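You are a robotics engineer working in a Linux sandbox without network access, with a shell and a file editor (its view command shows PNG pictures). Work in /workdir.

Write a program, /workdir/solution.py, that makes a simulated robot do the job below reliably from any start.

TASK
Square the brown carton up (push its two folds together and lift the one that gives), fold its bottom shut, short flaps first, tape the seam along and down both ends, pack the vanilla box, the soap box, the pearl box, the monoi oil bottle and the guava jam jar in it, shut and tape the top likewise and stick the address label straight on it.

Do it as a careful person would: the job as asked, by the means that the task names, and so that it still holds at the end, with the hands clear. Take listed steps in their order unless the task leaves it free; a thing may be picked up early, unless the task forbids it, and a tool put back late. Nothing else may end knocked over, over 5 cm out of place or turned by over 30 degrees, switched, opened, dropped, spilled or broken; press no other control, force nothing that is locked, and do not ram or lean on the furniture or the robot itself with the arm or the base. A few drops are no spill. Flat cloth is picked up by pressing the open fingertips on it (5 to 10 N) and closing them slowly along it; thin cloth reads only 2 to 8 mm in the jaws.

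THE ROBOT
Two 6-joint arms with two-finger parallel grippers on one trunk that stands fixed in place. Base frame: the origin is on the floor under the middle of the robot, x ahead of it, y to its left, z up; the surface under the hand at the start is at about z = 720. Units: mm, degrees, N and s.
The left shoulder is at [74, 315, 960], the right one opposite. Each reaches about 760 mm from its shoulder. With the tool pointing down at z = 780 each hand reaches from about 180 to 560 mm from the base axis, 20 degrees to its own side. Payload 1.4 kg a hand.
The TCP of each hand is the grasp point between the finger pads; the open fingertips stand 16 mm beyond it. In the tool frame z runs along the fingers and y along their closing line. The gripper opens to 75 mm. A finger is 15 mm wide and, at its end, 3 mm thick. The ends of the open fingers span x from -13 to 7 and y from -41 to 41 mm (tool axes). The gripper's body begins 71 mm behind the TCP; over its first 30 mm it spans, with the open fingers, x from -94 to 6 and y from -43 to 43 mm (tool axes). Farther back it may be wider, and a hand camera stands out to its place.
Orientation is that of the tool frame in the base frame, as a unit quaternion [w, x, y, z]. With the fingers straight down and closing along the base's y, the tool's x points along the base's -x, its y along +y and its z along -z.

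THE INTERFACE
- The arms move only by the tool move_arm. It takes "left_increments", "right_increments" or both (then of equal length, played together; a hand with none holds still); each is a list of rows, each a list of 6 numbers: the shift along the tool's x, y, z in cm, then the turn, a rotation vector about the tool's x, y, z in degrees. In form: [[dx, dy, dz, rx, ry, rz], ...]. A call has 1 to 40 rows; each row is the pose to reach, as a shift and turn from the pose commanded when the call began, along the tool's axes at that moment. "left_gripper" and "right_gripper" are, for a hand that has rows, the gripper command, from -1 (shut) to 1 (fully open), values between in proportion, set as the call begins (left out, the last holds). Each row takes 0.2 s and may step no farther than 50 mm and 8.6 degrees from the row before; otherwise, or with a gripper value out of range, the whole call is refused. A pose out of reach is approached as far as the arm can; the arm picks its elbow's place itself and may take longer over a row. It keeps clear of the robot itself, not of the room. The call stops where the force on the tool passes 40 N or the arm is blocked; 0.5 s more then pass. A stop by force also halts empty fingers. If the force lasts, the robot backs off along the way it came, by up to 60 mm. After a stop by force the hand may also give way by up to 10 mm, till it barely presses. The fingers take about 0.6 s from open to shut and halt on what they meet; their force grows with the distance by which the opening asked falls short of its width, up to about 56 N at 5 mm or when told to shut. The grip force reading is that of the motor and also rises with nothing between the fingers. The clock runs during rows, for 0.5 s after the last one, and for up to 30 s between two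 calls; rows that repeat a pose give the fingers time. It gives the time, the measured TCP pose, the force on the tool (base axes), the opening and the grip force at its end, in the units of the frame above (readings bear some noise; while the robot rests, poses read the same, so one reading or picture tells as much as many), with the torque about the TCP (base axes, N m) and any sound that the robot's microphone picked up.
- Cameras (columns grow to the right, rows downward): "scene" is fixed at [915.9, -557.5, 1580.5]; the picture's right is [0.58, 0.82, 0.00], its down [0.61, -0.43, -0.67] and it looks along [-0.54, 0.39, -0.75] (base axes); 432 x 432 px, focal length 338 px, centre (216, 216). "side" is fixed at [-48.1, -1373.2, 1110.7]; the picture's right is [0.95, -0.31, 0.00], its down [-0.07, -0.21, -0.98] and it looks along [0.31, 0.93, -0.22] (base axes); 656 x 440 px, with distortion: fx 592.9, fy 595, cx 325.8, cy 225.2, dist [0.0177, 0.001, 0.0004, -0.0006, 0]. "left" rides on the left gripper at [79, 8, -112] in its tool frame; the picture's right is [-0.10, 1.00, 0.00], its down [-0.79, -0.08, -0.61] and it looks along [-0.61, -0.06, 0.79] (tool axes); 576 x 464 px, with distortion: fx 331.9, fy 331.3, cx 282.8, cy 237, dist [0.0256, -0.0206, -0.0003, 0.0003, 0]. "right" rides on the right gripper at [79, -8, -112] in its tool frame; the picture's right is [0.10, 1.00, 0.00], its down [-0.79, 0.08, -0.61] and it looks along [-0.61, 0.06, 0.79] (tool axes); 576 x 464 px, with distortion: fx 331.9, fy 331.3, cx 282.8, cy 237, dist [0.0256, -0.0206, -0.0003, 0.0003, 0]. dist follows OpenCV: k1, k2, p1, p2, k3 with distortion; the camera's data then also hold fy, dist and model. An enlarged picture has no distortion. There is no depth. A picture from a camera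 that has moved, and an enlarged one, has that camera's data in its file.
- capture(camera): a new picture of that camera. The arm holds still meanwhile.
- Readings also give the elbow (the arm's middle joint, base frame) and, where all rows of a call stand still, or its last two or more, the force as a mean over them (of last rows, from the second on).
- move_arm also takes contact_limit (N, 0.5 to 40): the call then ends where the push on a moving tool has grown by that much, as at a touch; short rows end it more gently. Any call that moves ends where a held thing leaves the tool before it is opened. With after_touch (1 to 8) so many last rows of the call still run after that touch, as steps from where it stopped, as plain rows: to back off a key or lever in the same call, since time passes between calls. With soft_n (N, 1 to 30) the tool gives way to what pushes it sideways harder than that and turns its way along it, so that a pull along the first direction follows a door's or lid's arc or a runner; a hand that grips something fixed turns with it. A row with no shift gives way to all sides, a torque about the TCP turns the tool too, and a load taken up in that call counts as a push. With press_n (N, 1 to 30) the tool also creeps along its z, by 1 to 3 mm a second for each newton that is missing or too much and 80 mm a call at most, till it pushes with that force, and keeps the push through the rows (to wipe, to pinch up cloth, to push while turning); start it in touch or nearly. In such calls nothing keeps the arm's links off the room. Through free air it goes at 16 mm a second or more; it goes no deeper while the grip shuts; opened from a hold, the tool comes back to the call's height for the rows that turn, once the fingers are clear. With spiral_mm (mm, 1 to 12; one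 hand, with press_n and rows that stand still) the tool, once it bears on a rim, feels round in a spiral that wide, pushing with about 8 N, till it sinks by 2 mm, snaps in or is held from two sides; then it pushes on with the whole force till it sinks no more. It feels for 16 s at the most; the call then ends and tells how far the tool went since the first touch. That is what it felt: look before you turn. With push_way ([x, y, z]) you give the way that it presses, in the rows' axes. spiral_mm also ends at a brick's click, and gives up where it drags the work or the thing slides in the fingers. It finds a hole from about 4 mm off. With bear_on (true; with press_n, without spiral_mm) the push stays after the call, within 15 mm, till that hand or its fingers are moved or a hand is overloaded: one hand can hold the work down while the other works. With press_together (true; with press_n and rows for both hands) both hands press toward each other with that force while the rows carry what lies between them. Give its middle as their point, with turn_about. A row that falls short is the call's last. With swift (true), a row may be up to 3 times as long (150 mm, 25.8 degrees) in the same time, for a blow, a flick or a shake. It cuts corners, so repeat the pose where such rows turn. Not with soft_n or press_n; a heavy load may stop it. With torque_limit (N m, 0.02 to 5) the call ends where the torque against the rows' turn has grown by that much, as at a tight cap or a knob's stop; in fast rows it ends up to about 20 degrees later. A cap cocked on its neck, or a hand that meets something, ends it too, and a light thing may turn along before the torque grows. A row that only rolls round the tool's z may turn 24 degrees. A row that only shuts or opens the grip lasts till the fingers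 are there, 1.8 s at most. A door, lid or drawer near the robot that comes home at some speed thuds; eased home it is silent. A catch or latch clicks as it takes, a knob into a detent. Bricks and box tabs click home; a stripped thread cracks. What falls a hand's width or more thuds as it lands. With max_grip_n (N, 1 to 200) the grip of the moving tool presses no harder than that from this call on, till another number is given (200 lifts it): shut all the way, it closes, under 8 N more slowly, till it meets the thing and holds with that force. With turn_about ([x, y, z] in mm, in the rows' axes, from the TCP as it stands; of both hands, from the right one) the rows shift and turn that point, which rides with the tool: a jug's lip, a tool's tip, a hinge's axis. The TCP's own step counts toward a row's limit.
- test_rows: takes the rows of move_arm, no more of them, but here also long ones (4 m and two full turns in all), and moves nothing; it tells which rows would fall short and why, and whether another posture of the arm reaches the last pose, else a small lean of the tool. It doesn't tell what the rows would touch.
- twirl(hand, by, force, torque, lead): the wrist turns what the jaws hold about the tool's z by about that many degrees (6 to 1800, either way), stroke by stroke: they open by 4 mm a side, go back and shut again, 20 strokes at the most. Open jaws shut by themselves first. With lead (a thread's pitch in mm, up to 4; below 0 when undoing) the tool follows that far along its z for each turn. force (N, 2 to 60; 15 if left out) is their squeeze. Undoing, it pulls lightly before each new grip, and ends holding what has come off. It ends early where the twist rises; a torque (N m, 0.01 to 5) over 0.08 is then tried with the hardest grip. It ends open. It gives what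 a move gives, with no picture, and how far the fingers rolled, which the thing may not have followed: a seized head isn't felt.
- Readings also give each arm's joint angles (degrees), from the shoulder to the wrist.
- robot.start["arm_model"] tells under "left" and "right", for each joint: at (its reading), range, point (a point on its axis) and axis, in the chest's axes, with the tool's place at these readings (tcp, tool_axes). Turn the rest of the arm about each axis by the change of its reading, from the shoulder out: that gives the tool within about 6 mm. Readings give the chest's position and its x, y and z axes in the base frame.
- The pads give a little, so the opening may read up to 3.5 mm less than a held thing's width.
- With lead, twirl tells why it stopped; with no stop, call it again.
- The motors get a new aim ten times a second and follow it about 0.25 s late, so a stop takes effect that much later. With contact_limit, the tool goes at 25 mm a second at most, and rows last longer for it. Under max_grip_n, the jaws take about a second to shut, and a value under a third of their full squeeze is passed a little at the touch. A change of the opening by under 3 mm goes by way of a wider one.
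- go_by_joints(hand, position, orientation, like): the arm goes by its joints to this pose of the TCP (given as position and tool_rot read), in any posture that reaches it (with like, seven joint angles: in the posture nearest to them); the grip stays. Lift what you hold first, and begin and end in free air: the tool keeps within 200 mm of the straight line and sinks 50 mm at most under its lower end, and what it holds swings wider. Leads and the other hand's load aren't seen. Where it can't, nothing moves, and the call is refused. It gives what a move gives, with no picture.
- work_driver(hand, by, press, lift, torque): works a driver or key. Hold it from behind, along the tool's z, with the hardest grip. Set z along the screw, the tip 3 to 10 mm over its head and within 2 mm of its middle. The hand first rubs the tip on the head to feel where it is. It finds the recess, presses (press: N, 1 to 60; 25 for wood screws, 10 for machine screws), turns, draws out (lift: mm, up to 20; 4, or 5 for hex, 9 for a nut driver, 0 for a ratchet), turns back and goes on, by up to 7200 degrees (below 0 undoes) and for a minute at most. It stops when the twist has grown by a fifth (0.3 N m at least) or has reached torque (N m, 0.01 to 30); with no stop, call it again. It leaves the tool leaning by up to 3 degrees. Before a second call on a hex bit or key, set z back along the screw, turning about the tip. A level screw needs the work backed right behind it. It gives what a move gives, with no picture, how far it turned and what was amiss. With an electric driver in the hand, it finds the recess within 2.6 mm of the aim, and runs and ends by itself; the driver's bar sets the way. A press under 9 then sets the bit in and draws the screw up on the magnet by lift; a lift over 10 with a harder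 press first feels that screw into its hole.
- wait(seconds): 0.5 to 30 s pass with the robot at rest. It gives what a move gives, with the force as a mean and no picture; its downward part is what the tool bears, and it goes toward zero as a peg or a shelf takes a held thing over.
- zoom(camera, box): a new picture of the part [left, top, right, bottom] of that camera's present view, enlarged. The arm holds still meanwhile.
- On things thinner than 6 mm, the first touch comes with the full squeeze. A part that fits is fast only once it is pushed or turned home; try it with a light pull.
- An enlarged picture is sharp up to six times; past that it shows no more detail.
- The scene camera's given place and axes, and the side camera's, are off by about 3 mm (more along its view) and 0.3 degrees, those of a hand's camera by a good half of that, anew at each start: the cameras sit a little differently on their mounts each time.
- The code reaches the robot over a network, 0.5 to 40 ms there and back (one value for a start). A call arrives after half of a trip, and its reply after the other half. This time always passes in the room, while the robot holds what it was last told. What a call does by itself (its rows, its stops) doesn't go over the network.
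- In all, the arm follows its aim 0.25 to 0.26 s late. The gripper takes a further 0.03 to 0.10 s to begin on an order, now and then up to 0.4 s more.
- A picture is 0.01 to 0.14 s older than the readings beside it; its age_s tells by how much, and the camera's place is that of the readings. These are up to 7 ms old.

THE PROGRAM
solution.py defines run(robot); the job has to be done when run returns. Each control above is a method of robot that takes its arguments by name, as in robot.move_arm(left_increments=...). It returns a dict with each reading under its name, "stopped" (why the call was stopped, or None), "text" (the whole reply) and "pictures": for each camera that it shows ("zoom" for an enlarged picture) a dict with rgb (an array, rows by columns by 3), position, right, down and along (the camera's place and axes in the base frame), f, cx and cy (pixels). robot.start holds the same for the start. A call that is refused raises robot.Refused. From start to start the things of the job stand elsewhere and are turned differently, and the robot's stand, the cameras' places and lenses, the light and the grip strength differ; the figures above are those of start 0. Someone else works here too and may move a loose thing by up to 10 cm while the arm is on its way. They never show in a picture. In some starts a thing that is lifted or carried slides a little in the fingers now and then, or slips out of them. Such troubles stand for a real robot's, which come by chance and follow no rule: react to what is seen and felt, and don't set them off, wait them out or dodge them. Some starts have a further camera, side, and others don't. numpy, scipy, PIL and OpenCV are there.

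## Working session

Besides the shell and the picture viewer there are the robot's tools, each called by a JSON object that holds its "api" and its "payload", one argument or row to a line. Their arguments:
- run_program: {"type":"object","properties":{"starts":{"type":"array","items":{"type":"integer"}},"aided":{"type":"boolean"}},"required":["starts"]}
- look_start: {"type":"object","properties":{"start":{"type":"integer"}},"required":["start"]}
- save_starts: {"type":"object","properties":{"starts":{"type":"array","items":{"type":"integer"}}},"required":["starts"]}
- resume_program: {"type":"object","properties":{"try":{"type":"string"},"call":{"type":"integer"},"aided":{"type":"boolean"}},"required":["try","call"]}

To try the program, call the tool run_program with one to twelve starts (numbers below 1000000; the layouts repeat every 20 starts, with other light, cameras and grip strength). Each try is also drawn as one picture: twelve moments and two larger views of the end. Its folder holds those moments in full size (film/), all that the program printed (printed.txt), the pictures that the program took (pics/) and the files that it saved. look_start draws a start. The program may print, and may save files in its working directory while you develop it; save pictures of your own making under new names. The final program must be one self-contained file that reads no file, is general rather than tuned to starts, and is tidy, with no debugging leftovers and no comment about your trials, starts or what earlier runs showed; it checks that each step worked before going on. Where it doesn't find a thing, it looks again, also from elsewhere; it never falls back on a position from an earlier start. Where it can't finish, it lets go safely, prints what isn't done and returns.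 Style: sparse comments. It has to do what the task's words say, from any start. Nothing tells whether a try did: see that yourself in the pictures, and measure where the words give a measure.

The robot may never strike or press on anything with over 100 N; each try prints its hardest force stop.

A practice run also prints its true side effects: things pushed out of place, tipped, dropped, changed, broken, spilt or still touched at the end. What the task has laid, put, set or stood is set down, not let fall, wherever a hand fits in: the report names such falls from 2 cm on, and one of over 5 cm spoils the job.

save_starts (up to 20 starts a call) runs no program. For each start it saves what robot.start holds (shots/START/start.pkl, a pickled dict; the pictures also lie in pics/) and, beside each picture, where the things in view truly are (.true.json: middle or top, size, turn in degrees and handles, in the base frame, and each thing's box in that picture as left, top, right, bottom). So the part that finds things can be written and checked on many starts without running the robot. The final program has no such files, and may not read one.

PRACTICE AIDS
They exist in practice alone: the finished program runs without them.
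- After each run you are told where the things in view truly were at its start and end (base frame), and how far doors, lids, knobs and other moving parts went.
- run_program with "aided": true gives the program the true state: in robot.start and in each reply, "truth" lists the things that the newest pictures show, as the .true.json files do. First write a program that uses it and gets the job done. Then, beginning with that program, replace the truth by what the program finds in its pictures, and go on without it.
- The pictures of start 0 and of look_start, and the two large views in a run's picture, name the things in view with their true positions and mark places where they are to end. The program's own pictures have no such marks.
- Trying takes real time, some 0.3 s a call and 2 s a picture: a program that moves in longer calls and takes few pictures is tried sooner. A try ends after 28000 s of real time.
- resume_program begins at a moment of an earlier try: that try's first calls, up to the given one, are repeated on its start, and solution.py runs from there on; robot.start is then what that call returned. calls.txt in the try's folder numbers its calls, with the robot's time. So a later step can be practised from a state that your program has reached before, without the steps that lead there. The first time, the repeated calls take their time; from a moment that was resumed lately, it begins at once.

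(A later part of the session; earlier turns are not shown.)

```bash
cd /workdir; cat src/tape.py src/job.py src/exp.py src/dev.py
```

```text
# Shutting the long flaps and taping the seam

ROLLER = vec(141.5, -50.5, 29)
GUN_GRASP = vec(-47, -17, 24)
NOSE_DOWN = np.array([[0, 1, 0], [0, 0, -1], [-1, 0, 0]], float)
WALL = HALF_A + CARD / 2 + 12
# The roller's way: along the seam, above the top, and the gun's lean. Leaning more at the far end, the gun's side
# plate would meet the edge; leaning less at the near end, its blade cuts the tape.
OVER_END = (140, 45, 24)
FAR_WALL = ((152, 24, 20), (147, -42, 13), (WALL, -42, 13), (WALL, -22, 14), (WALL, -8, 17))
FAR_EDGE = ((140, 4, 22), (132, 20, 26), (113, 19, 28), (113, 12, 28))
NEAR_EDGE = ((-122, 20, 37), (-143, 15, 43), (-144, -11, 48), (-WALL, -11, 48))
NEAR_WALL = ((-WALL, -48, 52),)
CUT = ((-WALL, -48, 44), (-138, -48, 36), (-141, -48, 28))
AWAY = ((-165, -40, 30), (-165, 40, 30))
HALFWAY, PAST_PIN, SEAM_END = (45, 12, 22), (-62, 12, 32), (-114, 12, 34)
HOLDING = 15
# For the sake of reach, the gun may be skewed and banked a little at the near and the far end
TWISTS = ((0, 0), (5, 0), (0, -7), (5, -7), (9, -7)), ((0, 0), (-5, 0), (-5, 7))


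def gun_grasp(place, slant):
    origin, R = standing(place)
    return origin + R @ GUN_GRASP, R @ down(0, slant)


def gun_hold(slant):
    return relative(gun_grasp(0 * X, slant), standing(0 * X))


def roller_pose(carton, hold, twists, a, height, lean):
    (near_skew, near_bank), (far_skew, far_bank) = twists
    skew, bank = np.interp(a, (-120, 120), (near_skew, far_skew)), np.interp(a, (-135, -115, 115, 135), (near_bank, 0, 0, far_bank))
    return carrying(hold, carton.top(a, 0, height), rz(carton.yaw + skew) @ rx(bank) @ ry(-lean) @ NOSE_DOWN, ROLLER)


def straddle_pose(carton, turn, pitch, along, height):
    """The open fingers, one on each long flap, near the end."""
    return tip(carton.top(along, 0, height), down(carton.yaw + turn, pitch), vec(6, 0, 16))


def pin_pose(carton, turn, pitch, height):
    return tip(carton.top(50, 48, height), down(carton.yaw + turn, pitch), CORNER)


def tape_share(views, carton, end):
    """How much of the seam (0) or of the wall at one end (-1, 1) is redder along its middle than beside it; None if it is not seen."""
    spots = [(end * (WALL - 12), -depth) for depth in range(12, 36, 4)] if end else [(a, 0) for a in range(-108, 109, 9)]
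    points = np.array([[carton.top(a, b, height) for b in (-9, 9, -42, 42)] for a, height in spots])
    normal, redder = (end * rz(carton.yaw) @ X if end else Z), []
    for view in views:
        if unit(view.p - points[0, 0]) @ normal > 0.2:
            colours = view.at(cv2.GaussianBlur(np.float32(view.rgb), (0, 0), 1.5) + 5, points)
            red = np.log(colours[..., 0] / colours[..., 1])
            redder.append(np.where(view.at(view.clear, points).all(1), red[:, :2].max(1) - red[:, 2:].mean(1), -np.inf))
    redder = np.max(redder + [np.full(len(spots), -np.inf)], 0)
    seen = np.isfinite(redder)
    return (redder[seen] > 0.035).mean() if seen.mean() > 0.4 else None


class Taper(Folder):
    def plan_roller(self, carton, hold):
        """The gun's twists at both ends, and the room that they leave."""
        def score(rows, twist):
            path = [roller_pose(carton, hold, (twist, twist), *at) for at in rows]
            return self.room({"right": path}, 22, alone=True, held=balls)

        balls = KINDS["tape gun"].balls(hold)
        ends = (SEAM_END,) + NEAR_EDGE[1:3] + NEAR_WALL + CUT[-1:] + AWAY, (OVER_END,) + FAR_WALL[:2] + FAR_EDGE[:1]
        plans = [self.choose(lambda twist: score(rows, twist), twists, enough=22, cost=lambda twist: 0.6 * abs(twist[0]) + abs(twist[1]))
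                 for rows, twists in zip(ends, TWISTS)]
        twists = [plan[0][0] for plan in plans]
        return twists, min(room for _, room in plans) - 0.3 * np.abs(twists).sum()

    def plan_slant(self, carton):
        def score(slant):
            yield self.plan_roller(carton, gun_hold(slant))[1]
            yield self.gun_room(carton, slant) + 10

        return self.choose(score, (34, 28, 22, 40), enough=22)

    def plan_beside(self, carton, pose, width, rows, *ranges):
        """How the left hand is best held on the carton while the gun goes through these rows."""
        def score(*option):
            yield self.room({"left": [pose(carton, *option, 90)]}, width, alone=True) + 10
            yield 2 * self.room_to_push("left", pose(carton, *option, 0), (-HOLDING * Z, TIP))
            yield self.room({"left": [pose(carton, *option, height) for height in (0, 25) for _ in rows], "right": guns * 2},
                            {"left": width, "right": 22}, held=KINDS["tape gun"].balls(hold))

        hold = gun_hold(34)
        twists = self.plan_roller(carton, hold)[0]
        guns = [roller_pose(carton, hold, twists, *at) for at in rows]
        return self.choose(score, *ranges, enough=22)

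    def plan_straddle(self, carton):
        return self.plan_beside(carton, straddle_pose, 60, (HALFWAY,), (0, -10, -20, 15, -30), (50, 55, 45), (-76, -62))

    def plan_pin(self, carton):
        return self.plan_beside(carton, pin_pose, 0, (PAST_PIN,) + CUT[-1:] + AWAY, (-90, -70, -50), (38, 46, 28))

    def gun_room(self, carton, slant):
        pose = gun_grasp(self.places["tape gun"], slant)
        path = [pose, hover(pose), shifted(pose, 100 * Z)]
        return self.room({"right": path}, 50, ("carton", "table", "tape gun"), True, [carton.bulk()])

    def tape_room(self, carton):
        carton = carton.moved(flaps=carton.flaps * [[0], [1]] + [[90], [0]])
        yield self.plan_slant(carton)[1]
        yield self.plan_flaps(carton, False)[1] + 8
        yield self.plan_straddle(carton)[1]
        yield self.plan_pin(carton)[1] + 16

    def fold_long(self, side, option, start, weight=0.0):
        """Folds a long flap. The other hand pushes against that, and the carton goes where it yields; or it presses down."""
        carton, other = self.carton, self.arm[OTHER[side]]
        angles = [start] + [angle for angle in (10, 20, 31, 43, 56, 72, 90) if angle > min(start + 5, 80)]
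        for before, angle in zip(angles, angles[1:]):
            normal = carton.on_flap(flap_of(carton, side, False), (before + angle) / 2, 0)[1]
            if not weight and before < 50:
                self.carton = slid(carton, b=(other.pose[0] - other.aim[0]) @ rz(carton.yaw)[:, 1])
            self.arm[side].push = -6.5 * normal, TIP
            other.push = (3 if weight else 6.5) * normal * vec(1, 1, 0) - weight * Z, TIP
            self.move(**{side: flap_pose(self.carton, side, False, option, angle), other.side: other.aim}, speed=80, hold=1)

    def crease_long(self):
        """Folds the long flaps one after the other and holds them; let go, they spring back only halfway."""
        options = self.come_to_flaps(False, (74, 35 if self.carton.flaps[0, 0] < 20 else 10))
        right, left = self.carton.flaps[0, ::2]
        self.fold_long("left", options["left"], left)
        carton = self.carton
        self.relax("right")
        self.left.push = -12 * Z, TIP
        self.move(self.left.aim, [flap_pose(carton, "right", False, options["right"], right, *at) for at in ((35, 14), (74, 14), (74, 0))], speed=80)
        self.fold_long("right", options["right"], right, 14)
        self.wait(20)
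        self.relax()
        self.move(**{side: [flap_pose(carton, side, False, options[side], angle, gap=gap) for angle, gap in ((75, 4), (55, 8), (35, 20), (20, 60))]
                     for side in SIGN}, speed=80)
        carton.flaps[0, ::2] = 53
        self.note_carton(carton)

    def shut_long(self):
        """Shuts the long flaps and leaves the left hand holding both down; gives the way it is held."""
        def plan():
            option = self.plan_straddle(self.carton)[0]
            return {"left": straddle_pose(self.carton, *option, 95)}, option

        for _ in range(4):
            if self.carton.flaps[0, ::2].min() < 42:
                self.crease_long()
            self.travel("right", shifted(hover(gun_grasp(self.places["tape gun"], 34)), 80 * Z), 50)
            option = self.approach(plan, 75, loose=(1.5, 14, 4))
            if self.carton.flaps[0, ::2].min() < 42:
                continue
            sprung = self.carton.flaps[0, ::2].min() < 70
            self.go("left", straddle_pose(self.carton, *option, 55), speed=80)
            self.settle("left")
            for height, width, weight in ((38, 75, 0), (25, 75, 5), (12, 66, 10), (0, 58, HOLDING)):
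                self.left.push = -weight * Z * (sprung or height == 0), TIP
                self.go("left", straddle_pose(self.carton, *option, height), width, speed=35, hold=1)
            self.carton.flaps[0] = 90
            if self.see_carton("left", loose=(1.5, 14, 4), stay=True) < 15 and self.carton.flaps[0, ::2].min() > 82:
                return option
            self.relax()
            self.go("left", straddle_pose(self.carton, *option, 95), speed=80)
            self.carton.flaps[0, ::2] = 50
            self.see_carton("left", loose=(1.5, 25, 4))
        raise Trouble("the long flaps do not shut")

    def see_gun(self):
        """Measures how the gun lies in the hand, where it sags and may have slid; tells how well that fits."""
        arm, kind = self.right, KINDS["tape gun"]
        arm.held = NOTHING
        arm.hold, quality = find_held([self.shoot("left"), self.zoom(arm.pose[0], 230)], kind, arm.pose, arm.hold)
        arm.held = kind.balls(arm.hold)
        return quality

    def fetch_gun(self):
        """Brings the gun over the far end of the seam; gives its twists."""
        for _ in range(8):
            try:
                slant = self.plan_slant(self.carton)[0][0]
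                if not self.pick("right", "tape gun", lambda place: gun_grasp(place, slant), 50, 22, 200):
                    if not self.gun_fell:
                        self.gun_rest = self.places["tape gun"]
                    continue
                twists, room = self.plan_roller(self.carton, self.right.hold)
                self.travel("right", roller_pose(self.carton, self.right.hold, twists, *OVER_END), speed=140, turn=28)
                if self.see_gun() > 0.2 and self.plan_roller(self.carton, self.right.hold)[1] > min(room, 6) - 8:
                    return self.plan_roller(self.carton, self.right.hold)[0]
                self.put("right", "tape gun", self.gun_rest, 50)
            except Slipped:
                self.gun_fell = True
                self.find_dropped("right", "tape gun")
        raise Trouble("the tape gun does not stay in the hand")

    def tape(self, straddle):
        """Runs the tape up the far wall, along the seam and down the near wall, while the left hand keeps the carton still."""
        def roller():
            p, R = gun.pose
            return (p + R @ point - self.carton.top(0, 0, 0)) @ rz(self.carton.yaw)

        def roll(rows, onward=0, weight=0):
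            gun.push = rz(self.carton.yaw) @ vec(onward, 0, -weight), point
            self.left.push = (rz(self.carton.yaw) @ vec(-0.8 * onward, 0, -holding), TIP) if holding else None
            self.move(self.left.aim if holding else None, [roller_pose(self.carton, gun.hold, twists, *row) for row in rows], speed=50, turn=20, hold=1)

        gun, holding = self.right, HOLDING
        twists = self.fetch_gun()
        point = gun.hold[0] + gun.hold[1] @ ROLLER
        roll(FAR_WALL[:1])
        self.settle("right")
        roll(FAR_WALL[1:3])
        roll(FAR_WALL[2:3], -5)
        roll(FAR_WALL[3:], -5)
        self.carton = slid(self.carton, np.clip(roller()[0] + 1.5 - WALL, -10, 10))
        roll(FAR_EDGE)
        roll(FAR_EDGE[-1:], 0, 8)
        roll([HALFWAY], -1.5, 9)
        self.relax("left")
        self.go("left", [straddle_pose(self.carton, *straddle, 20), shifted(straddle_pose(self.carton, *straddle, 50), rz(self.carton.yaw) @ vec(-30, 130, 0))])
        self.home("left")
        holding = 0
        roll([PAST_PIN], -1, 8)
        pin = self.plan_pin(self.carton)[0]
        self.travel("left", pin_pose(self.carton, *pin, 45), 0)
        self.go("left", pin_pose(self.carton, *pin, 0), speed=50)
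        holding, a = 13, SEAM_END[0] + 14
        for part in (1, 0.8, 0):
            roll([(a, *SEAM_END[1:])], 0, 7)
            a += part * np.clip(SEAM_END[0] - roller()[0], -20, 5)
        roll(NEAR_EDGE)
        roll(NEAR_EDGE[-1:], 5, 0.5)
        roll(NEAR_WALL, 5, 1)
        roll(CUT, 5.5, 1)
        roll(AWAY)
        self.relax()
        self.go("left", pin_pose(self.carton, *pin, 60))
        self.put("right", "tape gun", self.gun_rest, 50)

    def to_taping(self):
        self.note_carton(self.carton.facing(5))
        self.bring(self.tape_room, self.edge_range(430, 90), (-140, -110, -170, -80, -200, -50, -230), (5, 0, 10, -5, 15, -10, 20),
                   lift=15 * (self.carton.stance == "legs"), enough=20)

    def taped(self):
        """Whether tape shows along the seam and down both ends."""
        self.home()
        self.see_carton(loose=(1.5, 14, 4))
        carton = self.carton
        if carton.flaps[0, ::2].min() < 80:
            return False
        views = [self.look("right", carton.top(-70, 0, -20), 330, 0, 22), self.zoom(carton.top(0, 0, -20), 190)]
        shares = [tape_share(views, carton, end) for end in (-1, 0, 1)]
        return all(share is None or share > 0.7 for share in shares)

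    def seal(self):
        for _ in range(3):
            try:
                self.tape(self.shut_long())
            except Slipped:
                self.relax()
                self.go("left", shifted(self.left.aim, 60 * Z))
                self.home("left")
                self.gun_fell = True
                self.find_dropped("right", "tape gun")
            if self.taped():
                return
        raise Trouble("the seam is not taped from end to end")


STEPS = ["survey", "square", "stand_up", "fold_short", "to_taping", "seal", "turn_over", "pack_all", "to_short", "fold_short", "to_taping", "seal", "to_label", "label"]
_spy('tape_share',lambda r,a:(a[2],r))
hook(Taper,'see_gun',lambda g,r,a,k:log('  see_gun %.2f'%r, I(g.right.hold[0]), I(rotvec(g.right.hold[1]@gun_hold(34)[1].T))))
def run(robot):
    log(time.strftime('%H:%M:%S'))
    g=play(Packer,robot,STEPS)


import time, pickle, sys, zlib, traceback
np.set_printoptions(precision=1, suppress=True, linewidth=220)
LOG = open('log.txt', 'w')
def log(*a): print(*a, file=LOG, flush=True)
STD = ('position','tool_rot','wrist_force','moment','gripper_width','finger_force','joint angles','elbow','chest','clock','allow a turn','mean force','stops so far')
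TRUTH = {}
NOW = {'clock': 0, 'n': 0, 'truth': [], 'shot': 0, 'ang': {}}
VIEWS = []
def I(v): return ','.join('%d' % round(x) for x in np.ravel(v))
class Counted:
    def __init__(self, robot): self.r = robot; self.see(robot.start)
    def see(self, r):
        NOW['clock'] = r.get('clock', NOW['clock'])
        if 'truth' in r: NOW['truth'] = r['truth']
        for t in r.get('truth', []): TRUTH[t['name']] = dict(t, n=NOW['n'])
    def __getattr__(self, k):
        a = getattr(self.r, k)
        if k in ('start', 'Refused'): return a
        def f(*x, **kw):
            NOW['n'] += 1
            r = a(*x, **kw); self.see(r)
            e = [l for l in r['text'].split('\n') if l and not any(k in l.split(':')[0] for k in STD)]
            if e and k not in ('zoom', 'capture'): log('  !', r['clock'], [x[:160] for x in e])
            return r
        return f
import types
sys.modules['sol'] = _M = types.ModuleType('sol')
for _c in [c for c in list(globals().values()) if isinstance(c, type) and c.__module__ == Arm.__module__]: _c.__module__ = 'sol'; setattr(_M, _c.__name__, _c)
def keep(name, obj):
    open(name + '.pkz', 'wb').write(zlib.compress(pickle.dumps(obj), 1))
def plain(v): return dict(v.__dict__, maps={})
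def changes():
    out = []
    for t in sorted(NOW['truth'], key=lambda t: t['name']):
        w = t['name'].split()
        if w[0] == 'brown' and len(w) > 2: n, v, tol = ''.join(x[0] for x in w[2:]), vec(t.get('now', 0)), 1.5
        elif 'centre' in t: n, v, tol = w[0][:4], vec(*t['centre'], t['yaw'], t['tilt']), 2.5
        else: continue
        if n not in ('lw', 'bw') and (n not in NOW['ang'] or abs(NOW['ang'][n] - v).max() > tol): NOW['ang'][n] = v; out.append(n + '=' + I(v))
    return ' '.join(out)
def hook(cls, name, after):
    old = getattr(cls, name)
    def new(self, *a, **k):
        r = old(self, *a, **k); after(self, r, a, k); return r
    setattr(cls, name, new)
def caller():
    return '/'.join(f.name for f in traceback.extract_stack()[:-1] if f.name not in ('new', 'go', 'caller', '<lambda>', 'run', 'play', '<listcomp>', '<module>', 'moved_', 'chose_', 'saw_', 'shot_') and f.name[0] != '_' and 'run' not in f.name and f.name != 'main')[-34:]
def moved_(g, r, a, k):
    log('m%d t%d' % (NOW['n'], NOW['clock']), caller(), *['%s e%s F%s w%d' % (s[0], I(m.pose[0] - m.aim[0]), I(m.force), m.width) for s, m in g.arm.items() if s in k], changes())
def shot_(g, r, a, k):
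    NOW['shot'] += 1; r.id = NOW['shot']
    keep('v%03d' % r.id, (plain(r), dict(TRUTH), g.carton and g.carton.__dict__, dict(g.places), NOW['n'], caller()))
def chose_(g, r, a, k):
    if not any(f.name in ('lookout', 'choose', 'plan_turn', 'short_room', 'slot_room', 'tape_room') for f in traceback.extract_stack()): log('  choose', caller(), [I(x) if not isinstance(x, (str, tuple)) else x for x in r[0]], '%.0f' % r[1])
def saw_(g, r, a, k):
    c = g.carton; log('  SAW v%d' % NOW['shot'], c.stance, c.place, 'w%.0f' % c.walls, I(c.flaps[0]), I(c.flaps[1]), 'off %.0f' % r, changes())
hook(Mover, 'grip', lambda g, r, a, k: a[1] == 0 and log('  grip %s %.1f' % (a[0], r)))
hook(Mover, 'move', moved_); hook(Looker, 'zoom', shot_); hook(Looker, 'shoot', shot_); hook(Mover, 'choose', chose_); hook(Bench, 'see_carton', saw_)
def _spy(name, fmt):
    old = globals()[name]
    def new(*a, **k):
        r = old(*a, **k); log('  ' + name, fmt(r, a)); return r
    globals()[name] = new
_spy('fit_carton', lambda r, a: 'share %.2f doubt %.1f' % r[1:])
_spy('find', lambda r, a: '%s %s %.2f v%s' % (a[1], r[0], r[1], [getattr(v, 'id', 0) for v in a[0]]))
def play(cls, robot, steps, resume=None):
    """steps: names of methods (or (name, args)); resume: (run, index) goes on after that many steps."""
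    first = 0
    if resume:
        state, NOW_, T = pickle.loads(zlib.decompress(open('/workdir/runs/%s/ck%02d.pkz' % resume, 'rb').read()))
        NOW.update(NOW_); TRUTH.update(T); first = resume[1]
        g = cls.__new__(cls); g.__dict__.update(state); g.robot = Counted(robot); g.take(robot.start)
        for o, d in ((g, dict(gun_rest=g.places['tape gun'], gun_fell=False)), (g.left, dict(gripped=0, unsure=False)), (g.right, dict(gripped=0, unsure=False))):
            for a, b in d.items(): o.__dict__.setdefault(a, b)
    else: g = cls(Counted(robot))
    try:
        for k, step in list(enumerate(steps))[first:]:
            name, *args = step if isinstance(step, tuple) else (step,)
            t = time.process_time(); log('== %d %s' % (k, name))
            name(g) if callable(name) else getattr(g, name)(*args)
            keep('ck%02d' % (k + 1), ({a: b for a, b in g.__dict__.items() if a != 'robot'}, NOW, TRUTH))
            log('== ck%02d call %d t%d cpu %.0f %s' % (k + 1, NOW['n'], NOW['clock'], time.process_time() - t, time.strftime('%H:%M:%S')))
    except Exception:
        log(traceback.format_exc()[-900:]); print(traceback.format_exc()[-200:])
    return g
```

```bash
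cd /workdir; cat src/pack.py; cat tools/common.py tools/m.py l.sh b.sh; du -sh runs; df -h /workdir | tail -1
```

```text
# Packing and labelling

FLOOR = TABLE + 6
# For each thing: its place in the carton and how far it leans as it goes in, then the height, width and force of the grip
SLOTS = {
    "vanilla box": ((48, -45, -11), 21, 36, 20),
    "soap box": ((78, 40, 12), 21, 46, 20),
    "pearl box": ((78, -30, -9), 23, 52, 20),
    "monoi oil bottle": ((-2, -45, -8), 60, 36, 30),
    "guava jam jar": ((15, -2, 0), 57, 38, 30),
}


def good_grasp(name, place, pitch, along, skew=0):
    return vec(*place[:2], TABLE + SLOTS[name][1]) + along * rz(place[2]) @ X, down(place[2] + skew, pitch)


def opening(name, skew=0):
    return 75 if skew else min(SLOTS[name][2] + 24, 75)


def slot_path(carton, name, pitch, along, turn, tilt):
    """From above the flaps down to the thing's place; it enters near the middle and tilted, for the sake of reach."""
    (a, b, lean), height, width, _ = SLOTS[name]
    a, b = a + along, b - height * np.sin(np.radians(lean))
    height += FLOOR - TABLE + width / 2 * np.sin(np.radians(abs(lean)))

    def pose(a, b, up, tilt):
        return carton.floor(a, b, height + up), rz(carton.yaw) @ rx(lean * (up < 100)) @ down(turn, pitch + tilt)

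    return [pose(a + 1.2 * tilt, 0, 215, tilt), pose(a + tilt, 0.2 * b, 145, 0.7 * tilt), pose(a + 0.5 * tilt, 0.8 * b, 78, 0.3 * tilt),
            pose(a, b, 20, 0), pose(a, b, 0, 0)]


def gapes(view, carton):
    """Whether the carton is open at the top, where a shut one is evenly bright."""
    points = np.array([carton.top(a, b, FLAP) for a in range(-105, 106, 15) for b in (-70, -55, -40, 40, 55, 70)])
    light = view.at(cv2.GaussianBlur(np.float32(view.rgb), (0, 0), 2), points).sum(1)[view.at(view.clear, points) > 0]
    return len(light) < 20 or np.percentile(light, 15) < 0.62 * np.percentile(light, 85)


def label_grasp(place, turn, roll, inward=12, up=1.0):
    return tip(vec(*place[:2], TABLE + 75 + up) + rz(place[2]) @ X * (inward - 57), down(place[2] + turn, 60) @ rz(roll))


# The label hangs from the fingers: its far end touches first, then it is bowed down. Along, height and pitch.
LAYING = ((-25, 110, 62), (-25, 80, 62), (-25, 66, 62), (-32, 55, 62), (-42, 42, 62), (-50, 26, 60), (-54, 16, 56))
LEAVING = ((-62, 15, 56), (-70, 16, 56), (-80, 18, 56), (-105, 22, 56))
LABEL_B = 40


def label_pose(carton, turn, roll, a, height, pitch):
    return carton.top(a, LABEL_B, height), down(carton.yaw + turn, pitch) @ rz(roll)


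def dab_pose(carton, way, lean, turn, height, a=28, b=LABEL_B):
    return touching(carton.top(a, b, height), leaning(carton.yaw + way, lean) @ down(carton.yaw + turn), Z)


class Packer(Taper):
    def plan_pick(self, side, name, *grip):
        """The heading from which the thing is best gripped so, and the room that leaves."""
        def score(yaw):
            pose = good_grasp(name, vec(*place[:2], yaw), *grip)
            return self.room({side: [pose, hover(pose), shifted(pose, 70 * Z)]}, opening(name, *grip[2:]), ("table", name), True)

        place, period = self.places[name], KINDS[name].period
        return self.choose(score, place[2] + np.arange(0, 360, period) if period else heading(place - base(side)) + vec(0, 25, -25, 50, -50, 75, -75))

    def plan_slot(self, carton, side, name, pitch, along):
        panels = carton.blocks()[:8]

        def score(turn, tilt):
            return self.room({side: slot_path(carton, name, pitch, along, turn, tilt)}, SLOTS[name][2] + 8, alone=True, also=panels) + 8

        return self.choose(score, (0,), (0, 12, 24), cost=lambda turn, tilt: 0.1 * tilt)

    def grips(self, name):
        """The pitches and the shifts along the thing with which it may be gripped."""
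        if name == "vanilla box":
            return (30, 38, 46), (0, 12)
        return ((40, 34, 46), (-6, -14)) if KINDS[name].period else ((4, 10, -2), (0,))

    def slot_room(self, carton, side, *names):
        for name in names:
            yield self.choose(lambda *grip: self.plan_slot(carton, side, name, *grip)[1], *self.grips(name))[1]

    def plan_pack(self, side, name):
        def score(*grip):
            yield self.plan_pick(side, name, *grip)[1]
            yield self.plan_slot(self.carton, side, name, *grip)[1]

        return self.choose(score, *self.grips(name))

    def take_good(self, side, name, grip):
        self.places[name][2] = self.plan_pick(side, name, *grip)[0][0]
        return self.pick(side, name, lambda place: good_grasp(name, place, *grip), opening(name, *grip[2:]), *SLOTS[name][2:])

    def restage(self, side, name):
        """Moves a thing to where it can be gripped as its place in the carton needs; closing jaws turn what lies askew."""
        def score(x, y, turn):
            self.places[name] = place = vec(x, y, heading(vec(x, y, 0) - base(side)) + turn)
            pose = good_grasp(name, place, *grip[:2])
            yield self.distance(placed(KINDS[name].filling, *standing(place)), (name,)) - 10
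            yield self.room({side: [pose, shifted(pose, 100 * Z)]}, 70, ("table", name), True)
            yield self.plan_pack(side, name)[1]

        start, long = self.places[name], KINDS[name].size[0] > 100
        grip = self.choose(lambda *grip: self.plan_pick(side, name, *grip)[1], (10, 20, 30, 40, 47), (0, -25, 25, -45)[:4 * long or 1], (0, -15, 15, -30, 30)[:5 * long or 1],
                           cost=lambda pitch, along, skew: 0.1 * (pitch + abs(along) + 2 * abs(skew)))[0]
        next(score(*self.choose(score, self.edge + vec(45, 80, 120, 160, 200, 250), SIGN[side] * vec(330, 280, 380, 430, 230, 480, 530, 180), (0, 30, -30))[0]))
        place, self.places[name] = self.places[name], start
        if self.take_good(side, name, grip):
            self.put(side, name, place, opening(name))
            return True

    def stow(self, side, name, grip):
        def plan():
            option = self.plan_slot(self.carton, side, name, *grip)[0]
            return {side: slot_path(self.carton, name, *grip, *option)[0]}, option

        option = self.approach(plan, None)
        path = slot_path(self.carton, name, *grip, *option)
        self.go(side, path[0])
        self.settle(side)
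        self.go(side, path[1:4], speed=80)
        self.lower(side, path[4], SLOTS[name][2] + 8)
        self.go(side, path[3::-1], speed=100)

    def pack(self, side, name):
        staged = 0
        for _ in range(10):
            grip, room = self.plan_pack(side, name)
            try:
                if room < 3 - 4 * staged:
                    staged += bool(self.restage(side, name))
                elif self.take_good(side, name, grip):
                    return self.stow(side, name, grip)
            except Slipped:
                self.find_dropped(side, name)
        raise Trouble("the %s is not packed" % name)

    def turn_over(self):
        for _ in range(3):
            self.turn_carton(OVER, lambda carton: self.slot_room(carton, "right", "vanilla box"),
                             self.edge_range(400, 110), (-40, 0, -80, 40), (0, 10, -10))
            self.carton.flaps[1] = 90
            self.see_carton(loose=(1.5, 8, 1))
            if gapes(self.zoom(self.carton.centre, 290), self.carton):
                return
            self.note_carton(self.carton.moved(stance="legs", flaps=self.carton.flaps[::-1]))
        raise Trouble("the carton does not turn over")

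    def pack_all(self):
        """The right hand puts the vanilla box at the far end; the carton is then turned about for the left hand."""
        names = list(SLOTS)
        for side, some, yaw in (("right", names[:1], 0), ("left", names[1:], -180)):
            s = SIGN[side]
            self.note_carton(self.carton.facing(yaw))
            self.bring(lambda carton: self.slot_room(carton, side, *some[::-1]),
                       self.edge_range(400, 100), s * vec(100, 60, 140, 20, -20, 180), -s * vec(30, 20, 40, 10, 50), lift=0)
            for name in some:
                self.pack(side, name)
        self.look("left", self.carton.floor(0, 0, 20), 380, 0, -20)

    def to_short(self):
        self.note_carton(self.carton.facing(90))
        self.bring(self.short_room, self.edge_range(400, 95), (0, 30, -30, 60, -60), (90, 100, 80), lift=0)

    def plan_dab(self, carton, turn, roll):
        lefts = [label_pose(carton, turn, roll, *at) for at in (LAYING[-1], LEAVING[-1])]
        ranges = (90, 120, 60), (36,), (60, 30, 90)
        return self.choose(lambda *option: self.room({"left": lefts, "right": [dab_pose(carton, *option, h) for h in (0, 0)]}, {"left": 10, "right": 0}) - 10,
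                           *ranges, enough=10)

    def plan_label(self, carton):
        def score(turn, roll):
            grasp = label_grasp(self.places["label"], turn, roll)
            yield self.room({"left": [grasp, hover(grasp), shifted(grasp, 120 * Z)]}, 22, ("label", "table", "carton"), True, [carton.bulk()])
            yield self.room({"left": [label_pose(carton, turn, roll, *at) for at in LAYING[::3] + LEAVING[-1:]]}, 10, alone=True)
            yield self.plan_dab(carton, turn, roll)[1]

        return self.choose(score, (0, -12, 12), (90, -90), enough=10, cost=lambda turn, roll: 0.3 * abs(turn) + (roll < 0))

    def to_label(self):
        self.note_carton(self.carton.facing(0))
        if self.plan_label(self.carton)[1] < 5:
            self.turn_carton(SLIDE, lambda carton: [self.plan_label(carton.moved(flaps=self.carton.flaps))[1] + 3],
                             self.edge_range(430, 110), (40, 0, 80, -40, 120), (-15, -5, -25, 5))
            self.carton.flaps[:] = 90
            self.see_carton(loose=(1, 1, 1))

    def label(self):
        for _ in range(4):
            turn, roll = self.plan_label(self.carton)[0]
            self.arrive({"left": hover(label_grasp(self.places["label"], turn, roll))}, 22)
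            if self.see_thing("left", "label"):
                break
        place = self.places["label"]
        self.go("left", label_grasp(place, turn, roll, -15, 4), speed=80)
        self.settle("left")
        self.go("left", label_grasp(place, turn, roll), speed=40)
        self.settle("left")
        self.grip("left", 0, 30)
        self.go("left", [label_grasp(place, turn, roll, *at) for at in ((9, 16), (2, 41), (-18, 120))], speed=35)
        self.left.held = beads((0, 0, 10), down(0, 60).T @ rz(0) @ vec(80, 0, -67) @ rz(roll), 30)
        self.approach(lambda: ({"left": label_pose(self.carton, turn, roll, *LAYING[0])}, None), None, loose=(1, 1, 1))
        carton = self.carton
        self.go("left", label_pose(carton, turn, roll, *LAYING[1]))
        self.settle("left")
        self.go("left", [label_pose(carton, turn, roll, *at) for at in LAYING[2:]], speed=30, hold=1)
        self.left.held = NOTHING
        dab = self.plan_dab(carton, turn, roll)[0]
        self.travel("right", dab_pose(carton, *dab, 45, b=-20), 0)
        self.go("right", [dab_pose(carton, *dab, 35), dab_pose(carton, *dab, 12)], speed=80)
        self.settle("right")
        self.right.push = -8 * Z, TIP
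        self.go("right", dab_pose(carton, *dab, 0), speed=30, hold=2)
        self.grip("left", 10)
        self.go("left", [label_pose(carton, turn, roll, *at) for at in LEAVING], speed=20)
        self.go("left", shifted(self.left.aim, rz(carton.yaw) @ vec(-10, 60, 50)))
        self.home("left")
        self.relax()
        self.go("right", dab_pose(carton, *dab, 15))
        for a in (48, 0, -25, -48):
            self.go("right", dab_pose(carton, *dab, 12, a))
            self.right.push = -6 * Z, TIP
            self.go("right", dab_pose(carton, *dab, 0, a), speed=30, hold=2)
            self.relax()
            self.go("right", dab_pose(carton, *dab, 15, a))
        self.go("right", dab_pose(carton, *dab, 70))
        self.home()
        self.zoom(carton.top(0, 0, 0), 160)
import pickle,json,glob,sys,os,zlib,time
for _f in 'core body motion see carton eyes things work fold tape pack job'.split():
    if os.path.exists(f'/workdir/src/{_f}.py'): exec(compile(open(f'/workdir/src/{_f}.py').read(),_f+'.py','exec'))
np.set_printoptions(precision=1,suppress=True,linewidth=200)
def start(s): return pickle.load(open(f'/workdir/shots/{s}/start.pkl','rb'))
def truth(s):
    T={}
    for c in ['scene','left','right','side']:
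        f=f'/workdir/shots/{s}/pics/000_{c}.true.json'
        if os.path.exists(f):
            for t in json.load(open(f))['things']: T.setdefault(t['name'],t)
    return T
def flat(T):
    if 'brown carton' in T: t=T['brown carton'];return vec(*t['centre'][:2],t['yaw']+90)
    t=T['brown carton back wall'];a=t['axis'];yaw=np.degrees(np.arctan2(-a[1],-a[0]))
    return vec(*(vec(*t['centre'])+rz(yaw)@vec(0,170,-10))[:2],yaw)
def load(f): return pickle.loads(zlib.decompress(open(f,'rb').read()))
def asview(d):
    v=View.__new__(View);v.__dict__.update(d);v.maps={};return v
def montage(ims,cols,w,f='/workdir/view/a.png'):
    ims=[cv2.resize(i,(w,int(i.shape[0]*w/i.shape[1])),interpolation=cv2.INTER_AREA if w<i.shape[1] else cv2.INTER_CUBIC) for i in ims];rows=[]
    for i in range(0,len(ims),cols):
        r=ims[i:i+cols];h=max(a.shape[0] for a in r)
        rows.append(np.hstack([np.pad(a,((0,h-a.shape[0]),(0,0),(0,0))) for a in r]+[np.zeros((h,w,3),np.uint8)]*(cols-len(r))))
    cv2.imwrite(f,np.vstack(rows))
def draw(v,blocks=None,text='',only=None):
    im=v.rgb[:,:,::-1].copy();im[v.clear==0]=im[v.clear==0]*.6+[70,0,70]
    if blocks is not None:
        e=Edges(v,blocks,only).match(5)
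        for u,o,h in zip(e.uv,e.outer,e.hits(2.5)): cv2.circle(im,(int(u[0]*8),int(u[1]*8)),12,((0,255,0) if h else (0,0,255)) if o else ((255,255,0) if h else (255,0,255)),-1,cv2.LINE_AA,3)
    cv2.putText(im,text,(4,22),0,.7,(0,255,255),2);return im
GUNS={0:(424,-371,10),1:(374,-421,10),5:(435,-401,17)}
def trueplace(T,name):
    t=T.get({'label':'address label','tape gun':'blue tape gun'}.get(name,name))
    return None if t is None else vec(*t['centre'][:2],t['yaw']+90*(name=='label'))
def drawthing(im,v,name,place,col=(0,255,255)):
    for sh,pts in KINDS[name].parts: cv2.polylines(im,[cv2.convexHull(np.int32(8*v.project(stood(pts+TABLE*Z,place[None])[0])))],True,col,1,cv2.LINE_AA,3)
def views(run,ids):
    out=[]
    for i in ids:
        d=load(glob.glob('/workdir/runs/%s*/v%03d.pkz'%(run,i))[0]);v=asview(d[0]);v.T=d[1];v.guess=d[2];v.places=d[3];v.call=d[4];v.who=d[5];out.append(v)
    return out
def ascarton(d):
    c=Carton.__new__(Carton);c.__dict__.update(d);return c
def trueflaps(T,c):
    out=np.full(4,np.nan)
    for n,t in T.items():
        if n.endswith('flap') and t['pivot'][2]>c.centre[2]+20:
            d=vec(*t['pivot'])-c.centre;out[np.argmax([unit(d*[1,1,0])@c.outward(k) for k in range(4)])]=t['now']
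    return out
def groups(run):
    V=views(run,sorted(int(f[-7:-4]) for f in glob.glob('/workdir/runs/%s*/v*.pkz'%run)));G=[]
    for v in V:
        if 'see_carton' not in v.who or 'look' in v.who: continue
        if v.name=='scene':G.append([v])
        elif G:G[-1].append(v)
    return G
#!/usr/bin/env python3
"""montage: m.py RUN(or 'last') pattern cols width [slice]"""
import sys,glob,cv2,numpy as np,os
run=sys.argv[1]
run=sorted(glob.glob('/workdir/runs/*'))[-1] if run=='last' else sorted(glob.glob(f'/workdir/runs/{run}*'))[-1]
fs=[]
for pat in sys.argv[2].split(','): fs+=sorted(glob.glob(f'{run}/{pat}'))
fs=[f for f in fs if f.endswith(('.png','.jpg'))]
cols=int(sys.argv[3]);w=int(sys.argv[4])
if len(sys.argv)>5: fs=eval('fs['+sys.argv[5]+']') if ':' in sys.argv[5] else [fs[i] for i in eval('['+sys.argv[5]+']')]
ims=[]
if not fs: cv2.imwrite("/workdir/view/a.png",np.zeros((8,8,3),np.uint8));sys.exit("no pictures")
for f in fs:
    im=cv2.imread(f);h=int(im.shape[0]*w/im.shape[1])
    im=cv2.resize(im,(w,h),interpolation=cv2.INTER_AREA if w<im.shape[1] else cv2.INTER_CUBIC)
    cv2.putText(im,os.path.basename(f)[:-4],(3,14),0,0.45,(0,255,255),1);ims.append(im)
rows=[]
for i in range(0,len(ims),cols):
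    r=ims[i:i+cols];h=max(a.shape[0] for a in r)
    r=[np.pad(a,((0,h-a.shape[0]),(0,0),(0,0))) for a in r]+[np.zeros((h,w,3),np.uint8)]*(cols-len(r))
    rows.append(np.hstack(r))
cv2.imwrite('/workdir/view/a.png',np.vstack(rows));print(run,len(fs),np.vstack(rows).shape)
#!/bin/bash
# l.sh [runprefix] [width]: log with truth lines joined to the line before
cd /workdir; cat $(ls -d runs/${1}* | tail -1)/log.txt | awk '/^   T/{print prev, substr($0,5); prev=""; next}{if(prev!="")print prev; prev=$0}END{print prev}' | cut -c1-${2:-260}
#!/bin/bash
cd /workdir; cat src/{core,body,motion,see,carton,eyes}.py $(for f in things work fold tape pack job; do ls src/$f.py 2>/dev/null; done) src/dev.py ${@:-src/exp.py} > solution.py; python3 -m py_compile solution.py
916M	runs
/dev/vda        252G  2.5G   79G   3% /
```

```bash
cd /workdir; sed -i "s/vec(\*t\['centre'\], t\['yaw'\], t\['tilt'\])/vec(*t['centre'], t.get('yaw', 0), t.get('tilt', 0))/" src/dev.py; for s in 0 1 2 3 4 5; do echo "--- $s"; grep '^== ck' runs/059_start$s/log.txt | tr '\n' ';'; echo; done; ./l.sh 059_start0 200 | grep -v 'fit_carton\|settle' | tail -75
```

```text
--- 0
== ck01 call 48 t78 cpu 22 23:51:19;== ck02 call 79 t154 cpu 3 23:52:38;== ck03 call 94 t179 cpu 2 23:53:12;== ck04 call 119 t225 cpu 5 23:54:45;== ck05 call 134 t252 cpu 3 23:55:35;== ck06 call 222 t409 cpu 15 23:59:07;== ck07 call 239 t440 cpu 2 23:59:53;== ck08 call 374 t637 cpu 11 00:03:29;== ck09 call 388 t653 cpu 1 00:03:49;== ck10 call 411 t700 cpu 6 00:05:17;== ck11 call 426 t741 cpu 18 00:06:12;
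--- 1

--- 2

--- 3
== ck01 call 54 t84 cpu 24 23:50:58;== ck02 call 117 t247 cpu 14 23:54:11;== ck03 call 133 t274 cpu 4 23:55:02;
--- 4
== ck01 call 50 t80 cpu 23 23:50:41;== ck02 call 103 t224 cpu 8 23:53:07;== ck03 call 119 t251 cpu 2 23:53:47;== ck04 call 145 t306 cpu 6 23:55:34;== ck05 call 160 t333 cpu 3 23:56:18;== ck06 call 386 t716 cpu 32 00:05:40;
--- 5
== ck01 call 50 t88 cpu 22 23:51:32;== ck02 call 81 t164 cpu 3 23:52:29;
m478 t834 al/shut_long/crease_long/fold_long l e3,-6,9 F0,6,4 w0 r e-3,9,3 F2,-4,0 w0 btf=34 rtf=86 rw=89
m479 t835 al/shut_long/crease_long/fold_long l e2,-10,8 F0,4,5 w0 r e-3,9,3 F-1,-2,0 w0 btf=50
m480 t836 al/shut_long/crease_long/fold_long l e2,-9,7 F-1,4,5 w0 r e-3,8,3 F-2,-2,0 w0 btf=65 ltf=88 rtf=88
m481 t837 al/shut_long/crease_long/fold_long l e1,-11,0 F0,0,5 w0 r e-3,5,2 F-1,0,0 w0 btf=88 ftf=23
m482 t839 seal/shut_long/crease_long btf=90 ftf=20 ltf=90
  ! 840.5 ['stopped in row 2 (left hand): the arm was blocked (hand on something outside); the commanded pose is now the measured one']
m483 t840 al/shut_long/crease_long/fold_long l e0,0,0 F0,1,2 w0 r e0,0,0 F-1,-2,1 w0 btf=86 ftf=35
  ! 842.4 ['stopped in row 4 (left hand): the arm was blocked (hand on something outside); the commanded pose is now the measured one']
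m484 t842 al/shut_long/crease_long/fold_long l e0,0,0 F-1,2,1 w0 r e0,0,0 F-2,-2,3 w0 ftf=48
  ! 844.4 ['stopped in row 5 (left hand): the arm was blocked (hand on something outside); the commanded pose is now the measured one']
m485 t844 al/shut_long/crease_long/fold_long l e0,0,0 F-1,1,2 w0 r e0,0,0 F-2,-1,3 w0 ftf=58
  ! 846.6 ['stopped in row 6 (left hand): the arm was blocked (hand on something outside); the commanded pose is now the measured one']
m486 t846 al/shut_long/crease_long/fold_long l e0,0,0 F0,1,2 w0 r e0,0,0 F-1,-3,2 w0 ftf=76
  ! 848.9 ['stopped in row 6 (left hand): the arm was blocked (hand on something outside); the commanded pose is now the measured one']
m487 t848 al/shut_long/crease_long/fold_long l e0,0,0 F0,1,2 w0 r e0,0,0 F0,-1,2 w0 ftf=89
m489 t872 seal/shut_long/crease_long l e-6,3,-11 F2,-3,1 w0 r e-1,-2,-2 F-2,2,0 w0 btf=53 ftf=52 ltf=88
m490 t873 seal/shut_long/travel r e-3,-1,-1 F2,-1,1 w50 
  choose n_straddle/plan_beside/plan_roller [(0, -7)] 7
  choose n_straddle/plan_beside/plan_roller [(-5, 0)] 18
  choose ach/plan/plan_straddle/plan_beside ['-30', '55', '-62'] 21
m491 t875 t_long/approach/arrive/home/travel r e-3,1,1 F-2,3,-2 w50 
m492 t877 l/shut_long/approach/arrive/travel l e-7,5,-7 F-2,4,-1 w74 
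  SAW v115 upright [ 438.3 -230.3    2. ] w89 51,114,53,87 90,90,90,90 off 8 
m495 t881 seal/shut_long l e-7,5,-4 F0,1,2 w74 
m497 t883 seal/shut_long l e-1,-2,5 F0,0,2 w74 btf=54
m498 t884 seal/shut_long l e-5,5,-6 F0,0,5 w74 btf=68 ftf=73
m499 t886 seal/shut_long l e-8,12,-13 F-1,0,10 w66 btf=86 ftf=90 ltf=90
  ! 888.1 ['stopped in row 4 (left hand): the arm was blocked (hand on something outside); the commanded pose is now the measured one']
m500 t888 seal/shut_long l e0,0,0 F0,1,2 w57 btf=79 ftf=75
  SAW v117 upright [ 437.  -230.6    2. ] w90 74,95,78,106 90,90,90,90 off 1 
m503 t892 seal/shut_long l e-4,5,-16 F-1,4,-1 w57 btf=53 ftf=52 ltf=88
  SAW v119 upright [ 438.2 -230.1    1.9] w90 53,89,53,84 90,90,90,90 off 1 
m506 t896 seal/shut_long/travel r e-1,-1,0 F2,-1,1 w50 
  choose n_straddle/plan_beside/plan_roller [(0, -7)] -2
  choose n_straddle/plan_beside/plan_roller [(-5, 0)] 20
  choose ach/plan/plan_straddle/plan_beside ['-30', '55', '-62'] 21
m507 t898 t_long/approach/arrive/home/travel r e1,1,-1 F-1,2,-2 w50 
m508 t899 l/shut_long/approach/arrive/travel l e-5,5,-15 F0,-2,1 w75 
  SAW v121 upright [ 438.3 -230.1    1.9] w90 53,88,53,84 90,90,90,90 off 0 
m511 t903 seal/shut_long l e-6,5,-15 F1,-2,2 w75 ftf=59
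m514 t906 seal/shut_long l e0,0,4 F1,-2,1 w75 ftf=54
m515 t907 seal/shut_long l e-5,7,0 F0,-1,5 w75 btf=62 ftf=69
m516 t908 seal/shut_long l e-11,20,-11 F0,0,10 w66 btf=82 ftf=90 ltf=90
  ! 910.5 ['stopped in row 4 (left hand): the arm was blocked (hand on something outside); the commanded pose is now the measured one']
m517 t910 seal/shut_long l e0,0,0 F0,1,3 w57 btf=75 ftf=78
  SAW v123 upright [ 437.9 -230.2    1.9] w90 76,118,74,105 90,90,90,90 off 0 
m520 t914 seal/shut_long l e-9,4,-17 F-2,5,-2 w57 btf=53 ftf=53 ltf=88
  SAW v125 upright [ 438.1 -229.8    1.8] w90 53,118,53,87 90,90,90,90 off 0 
m523 t919 seal/shut_long/travel r e-2,0,-1 F2,-1,1 w50 
  choose n_straddle/plan_beside/plan_roller [(0, -7)] -1
  choose n_straddle/plan_beside/plan_roller [(-5, 0)] 20
  choose ach/plan/plan_straddle/plan_beside ['-30', '55', '-62'] 21
m524 t921 t_long/approach/arrive/home/travel r e-1,-2,-3 F-2,2,-2 w50 
m525 t922 l/shut_long/approach/arrive/travel l e-8,3,-16 F0,-1,0 w74 
  SAW v127 upright [ 438.4 -229.9    1.8] w89 53,115,53,86 90,90,90,90 off 0 
m528 t926 seal/shut_long l e-8,4,-12 F0,0,2 w74 ftf=56
m531 t929 seal/shut_long l e-1,-2,2 F0,1,2 w74 btf=57
m532 t930 seal/shut_long l e-5,3,-5 F1,0,4 w74 btf=69 ftf=71
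m533 t931 seal/shut_long l e-10,13,-13 F0,0,12 w65 btf=87 ftf=90 ltf=90
  ! 933.6 ['stopped in row 4 (left hand): the arm was blocked (hand on something outside); the commanded pose is now the measured one']
m534 t933 seal/shut_long l e0,0,0 F0,1,2 w58 btf=78 ftf=75
  SAW v129 upright [ 437.4 -229.9    1.8] w90 74,94,78,116 90,90,90,90 off 1 
m537 t937 seal/shut_long l e-5,4,-15 F-1,2,-1 w58 btf=53 ftf=53 ltf=88
  SAW v131 upright [ 438.5 -230.     1.8] w90 53,88,53,86 90,90,90,90 off 1 
Traceback (most recent call last):
  File "solution.py", line 2327, in play
    name(g) if callable(name) else getattr(g, name)(*args)
                                   ~~~~~~~~~~~~~~~~^^^^^^^
  File "solution.py", line 1998, in seal
    self.tape(self.shut_long())
              ~~~~~~~~~~~~~~^^
  File "solution.py", line 1906, in shut_long
    raise Trouble("the long flaps do not shut")
sol.Trouble: the long flaps do not shut
```

```bash
cd /workdir; ls runs/059_start0 | head -30; sed -n 470,486p runs/059_start0/calls.txt | cut -c1-400; grep -h 'blocked' runs/*/log.txt | cut -c1-140 | sed 's/[0-9.]\+//g' | sort | uniq -c
```

```text
calls.txt
ck01.pkz
ck02.pkz
ck03.pkz
ck04.pkz
ck05.pkz
ck06.pkz
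ck07.pkz
ck08.pkz
ck09.pkz
ck10.pkz
ck11.pkz
film
film.png
log.txt
pics
printed.txt
solution.py
v001.pkz
v002.pkz
v003.pkz
v004.pkz
v005.pkz
v006.pkz
v007.pkz
v008.pkz
v009.pkz
v010.pkz
v011.pkz
v012.pkz
470 826.9 s capture
471 827.0 s capture
472 828.6 s move_arm
473 829.5 s move_arm
474 830.3 s move_arm
475 831.2 s move_arm
476 832.3 s move_arm
477 833.2 s move_arm
478 834.2 s move_arm
479 835.3 s move_arm
480 836.4 s move_arm
481 837.6 s move_arm
482 839.1 s move_arm
483 840.5 s move_arm
484 842.4 s move_arm
485 844.4 s move_arm
486 846.6 s move_arm
      1   !  ['left hand out of reach, approached as far as the arm can: row  (row : the arm would meet the other arm; short by  mm and
      5   !  ['left hand out of reach, approached as far as the arm can: row  (row : the arm would meet the other arm; short by  mm and 
      1   !  ['stopped in row  (left hand): the arm was blocked (arm near the other arm); the commanded pose is now the measured one']
      9   !  ['stopped in row  (left hand): the arm was blocked (hand on something outside); the commanded pose is now the measured one']
      1   !  ['stopped in row  (right hand): the arm was blocked (hand on something outside); the commanded pose is now the measured one']
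      3   !  ['stopped in row  (right hand): the arm was blocked; the commanded pose is now the measured one']
      1   !  ['stops so far: ', 'stopped in row  (right hand): the arm was blocked; the commanded pose is now the measured one']
      1   !  ['the right forearm leant on something, up to  N', 'stopped in row  (right hand): the arm was blocked (forearm on something ou
```

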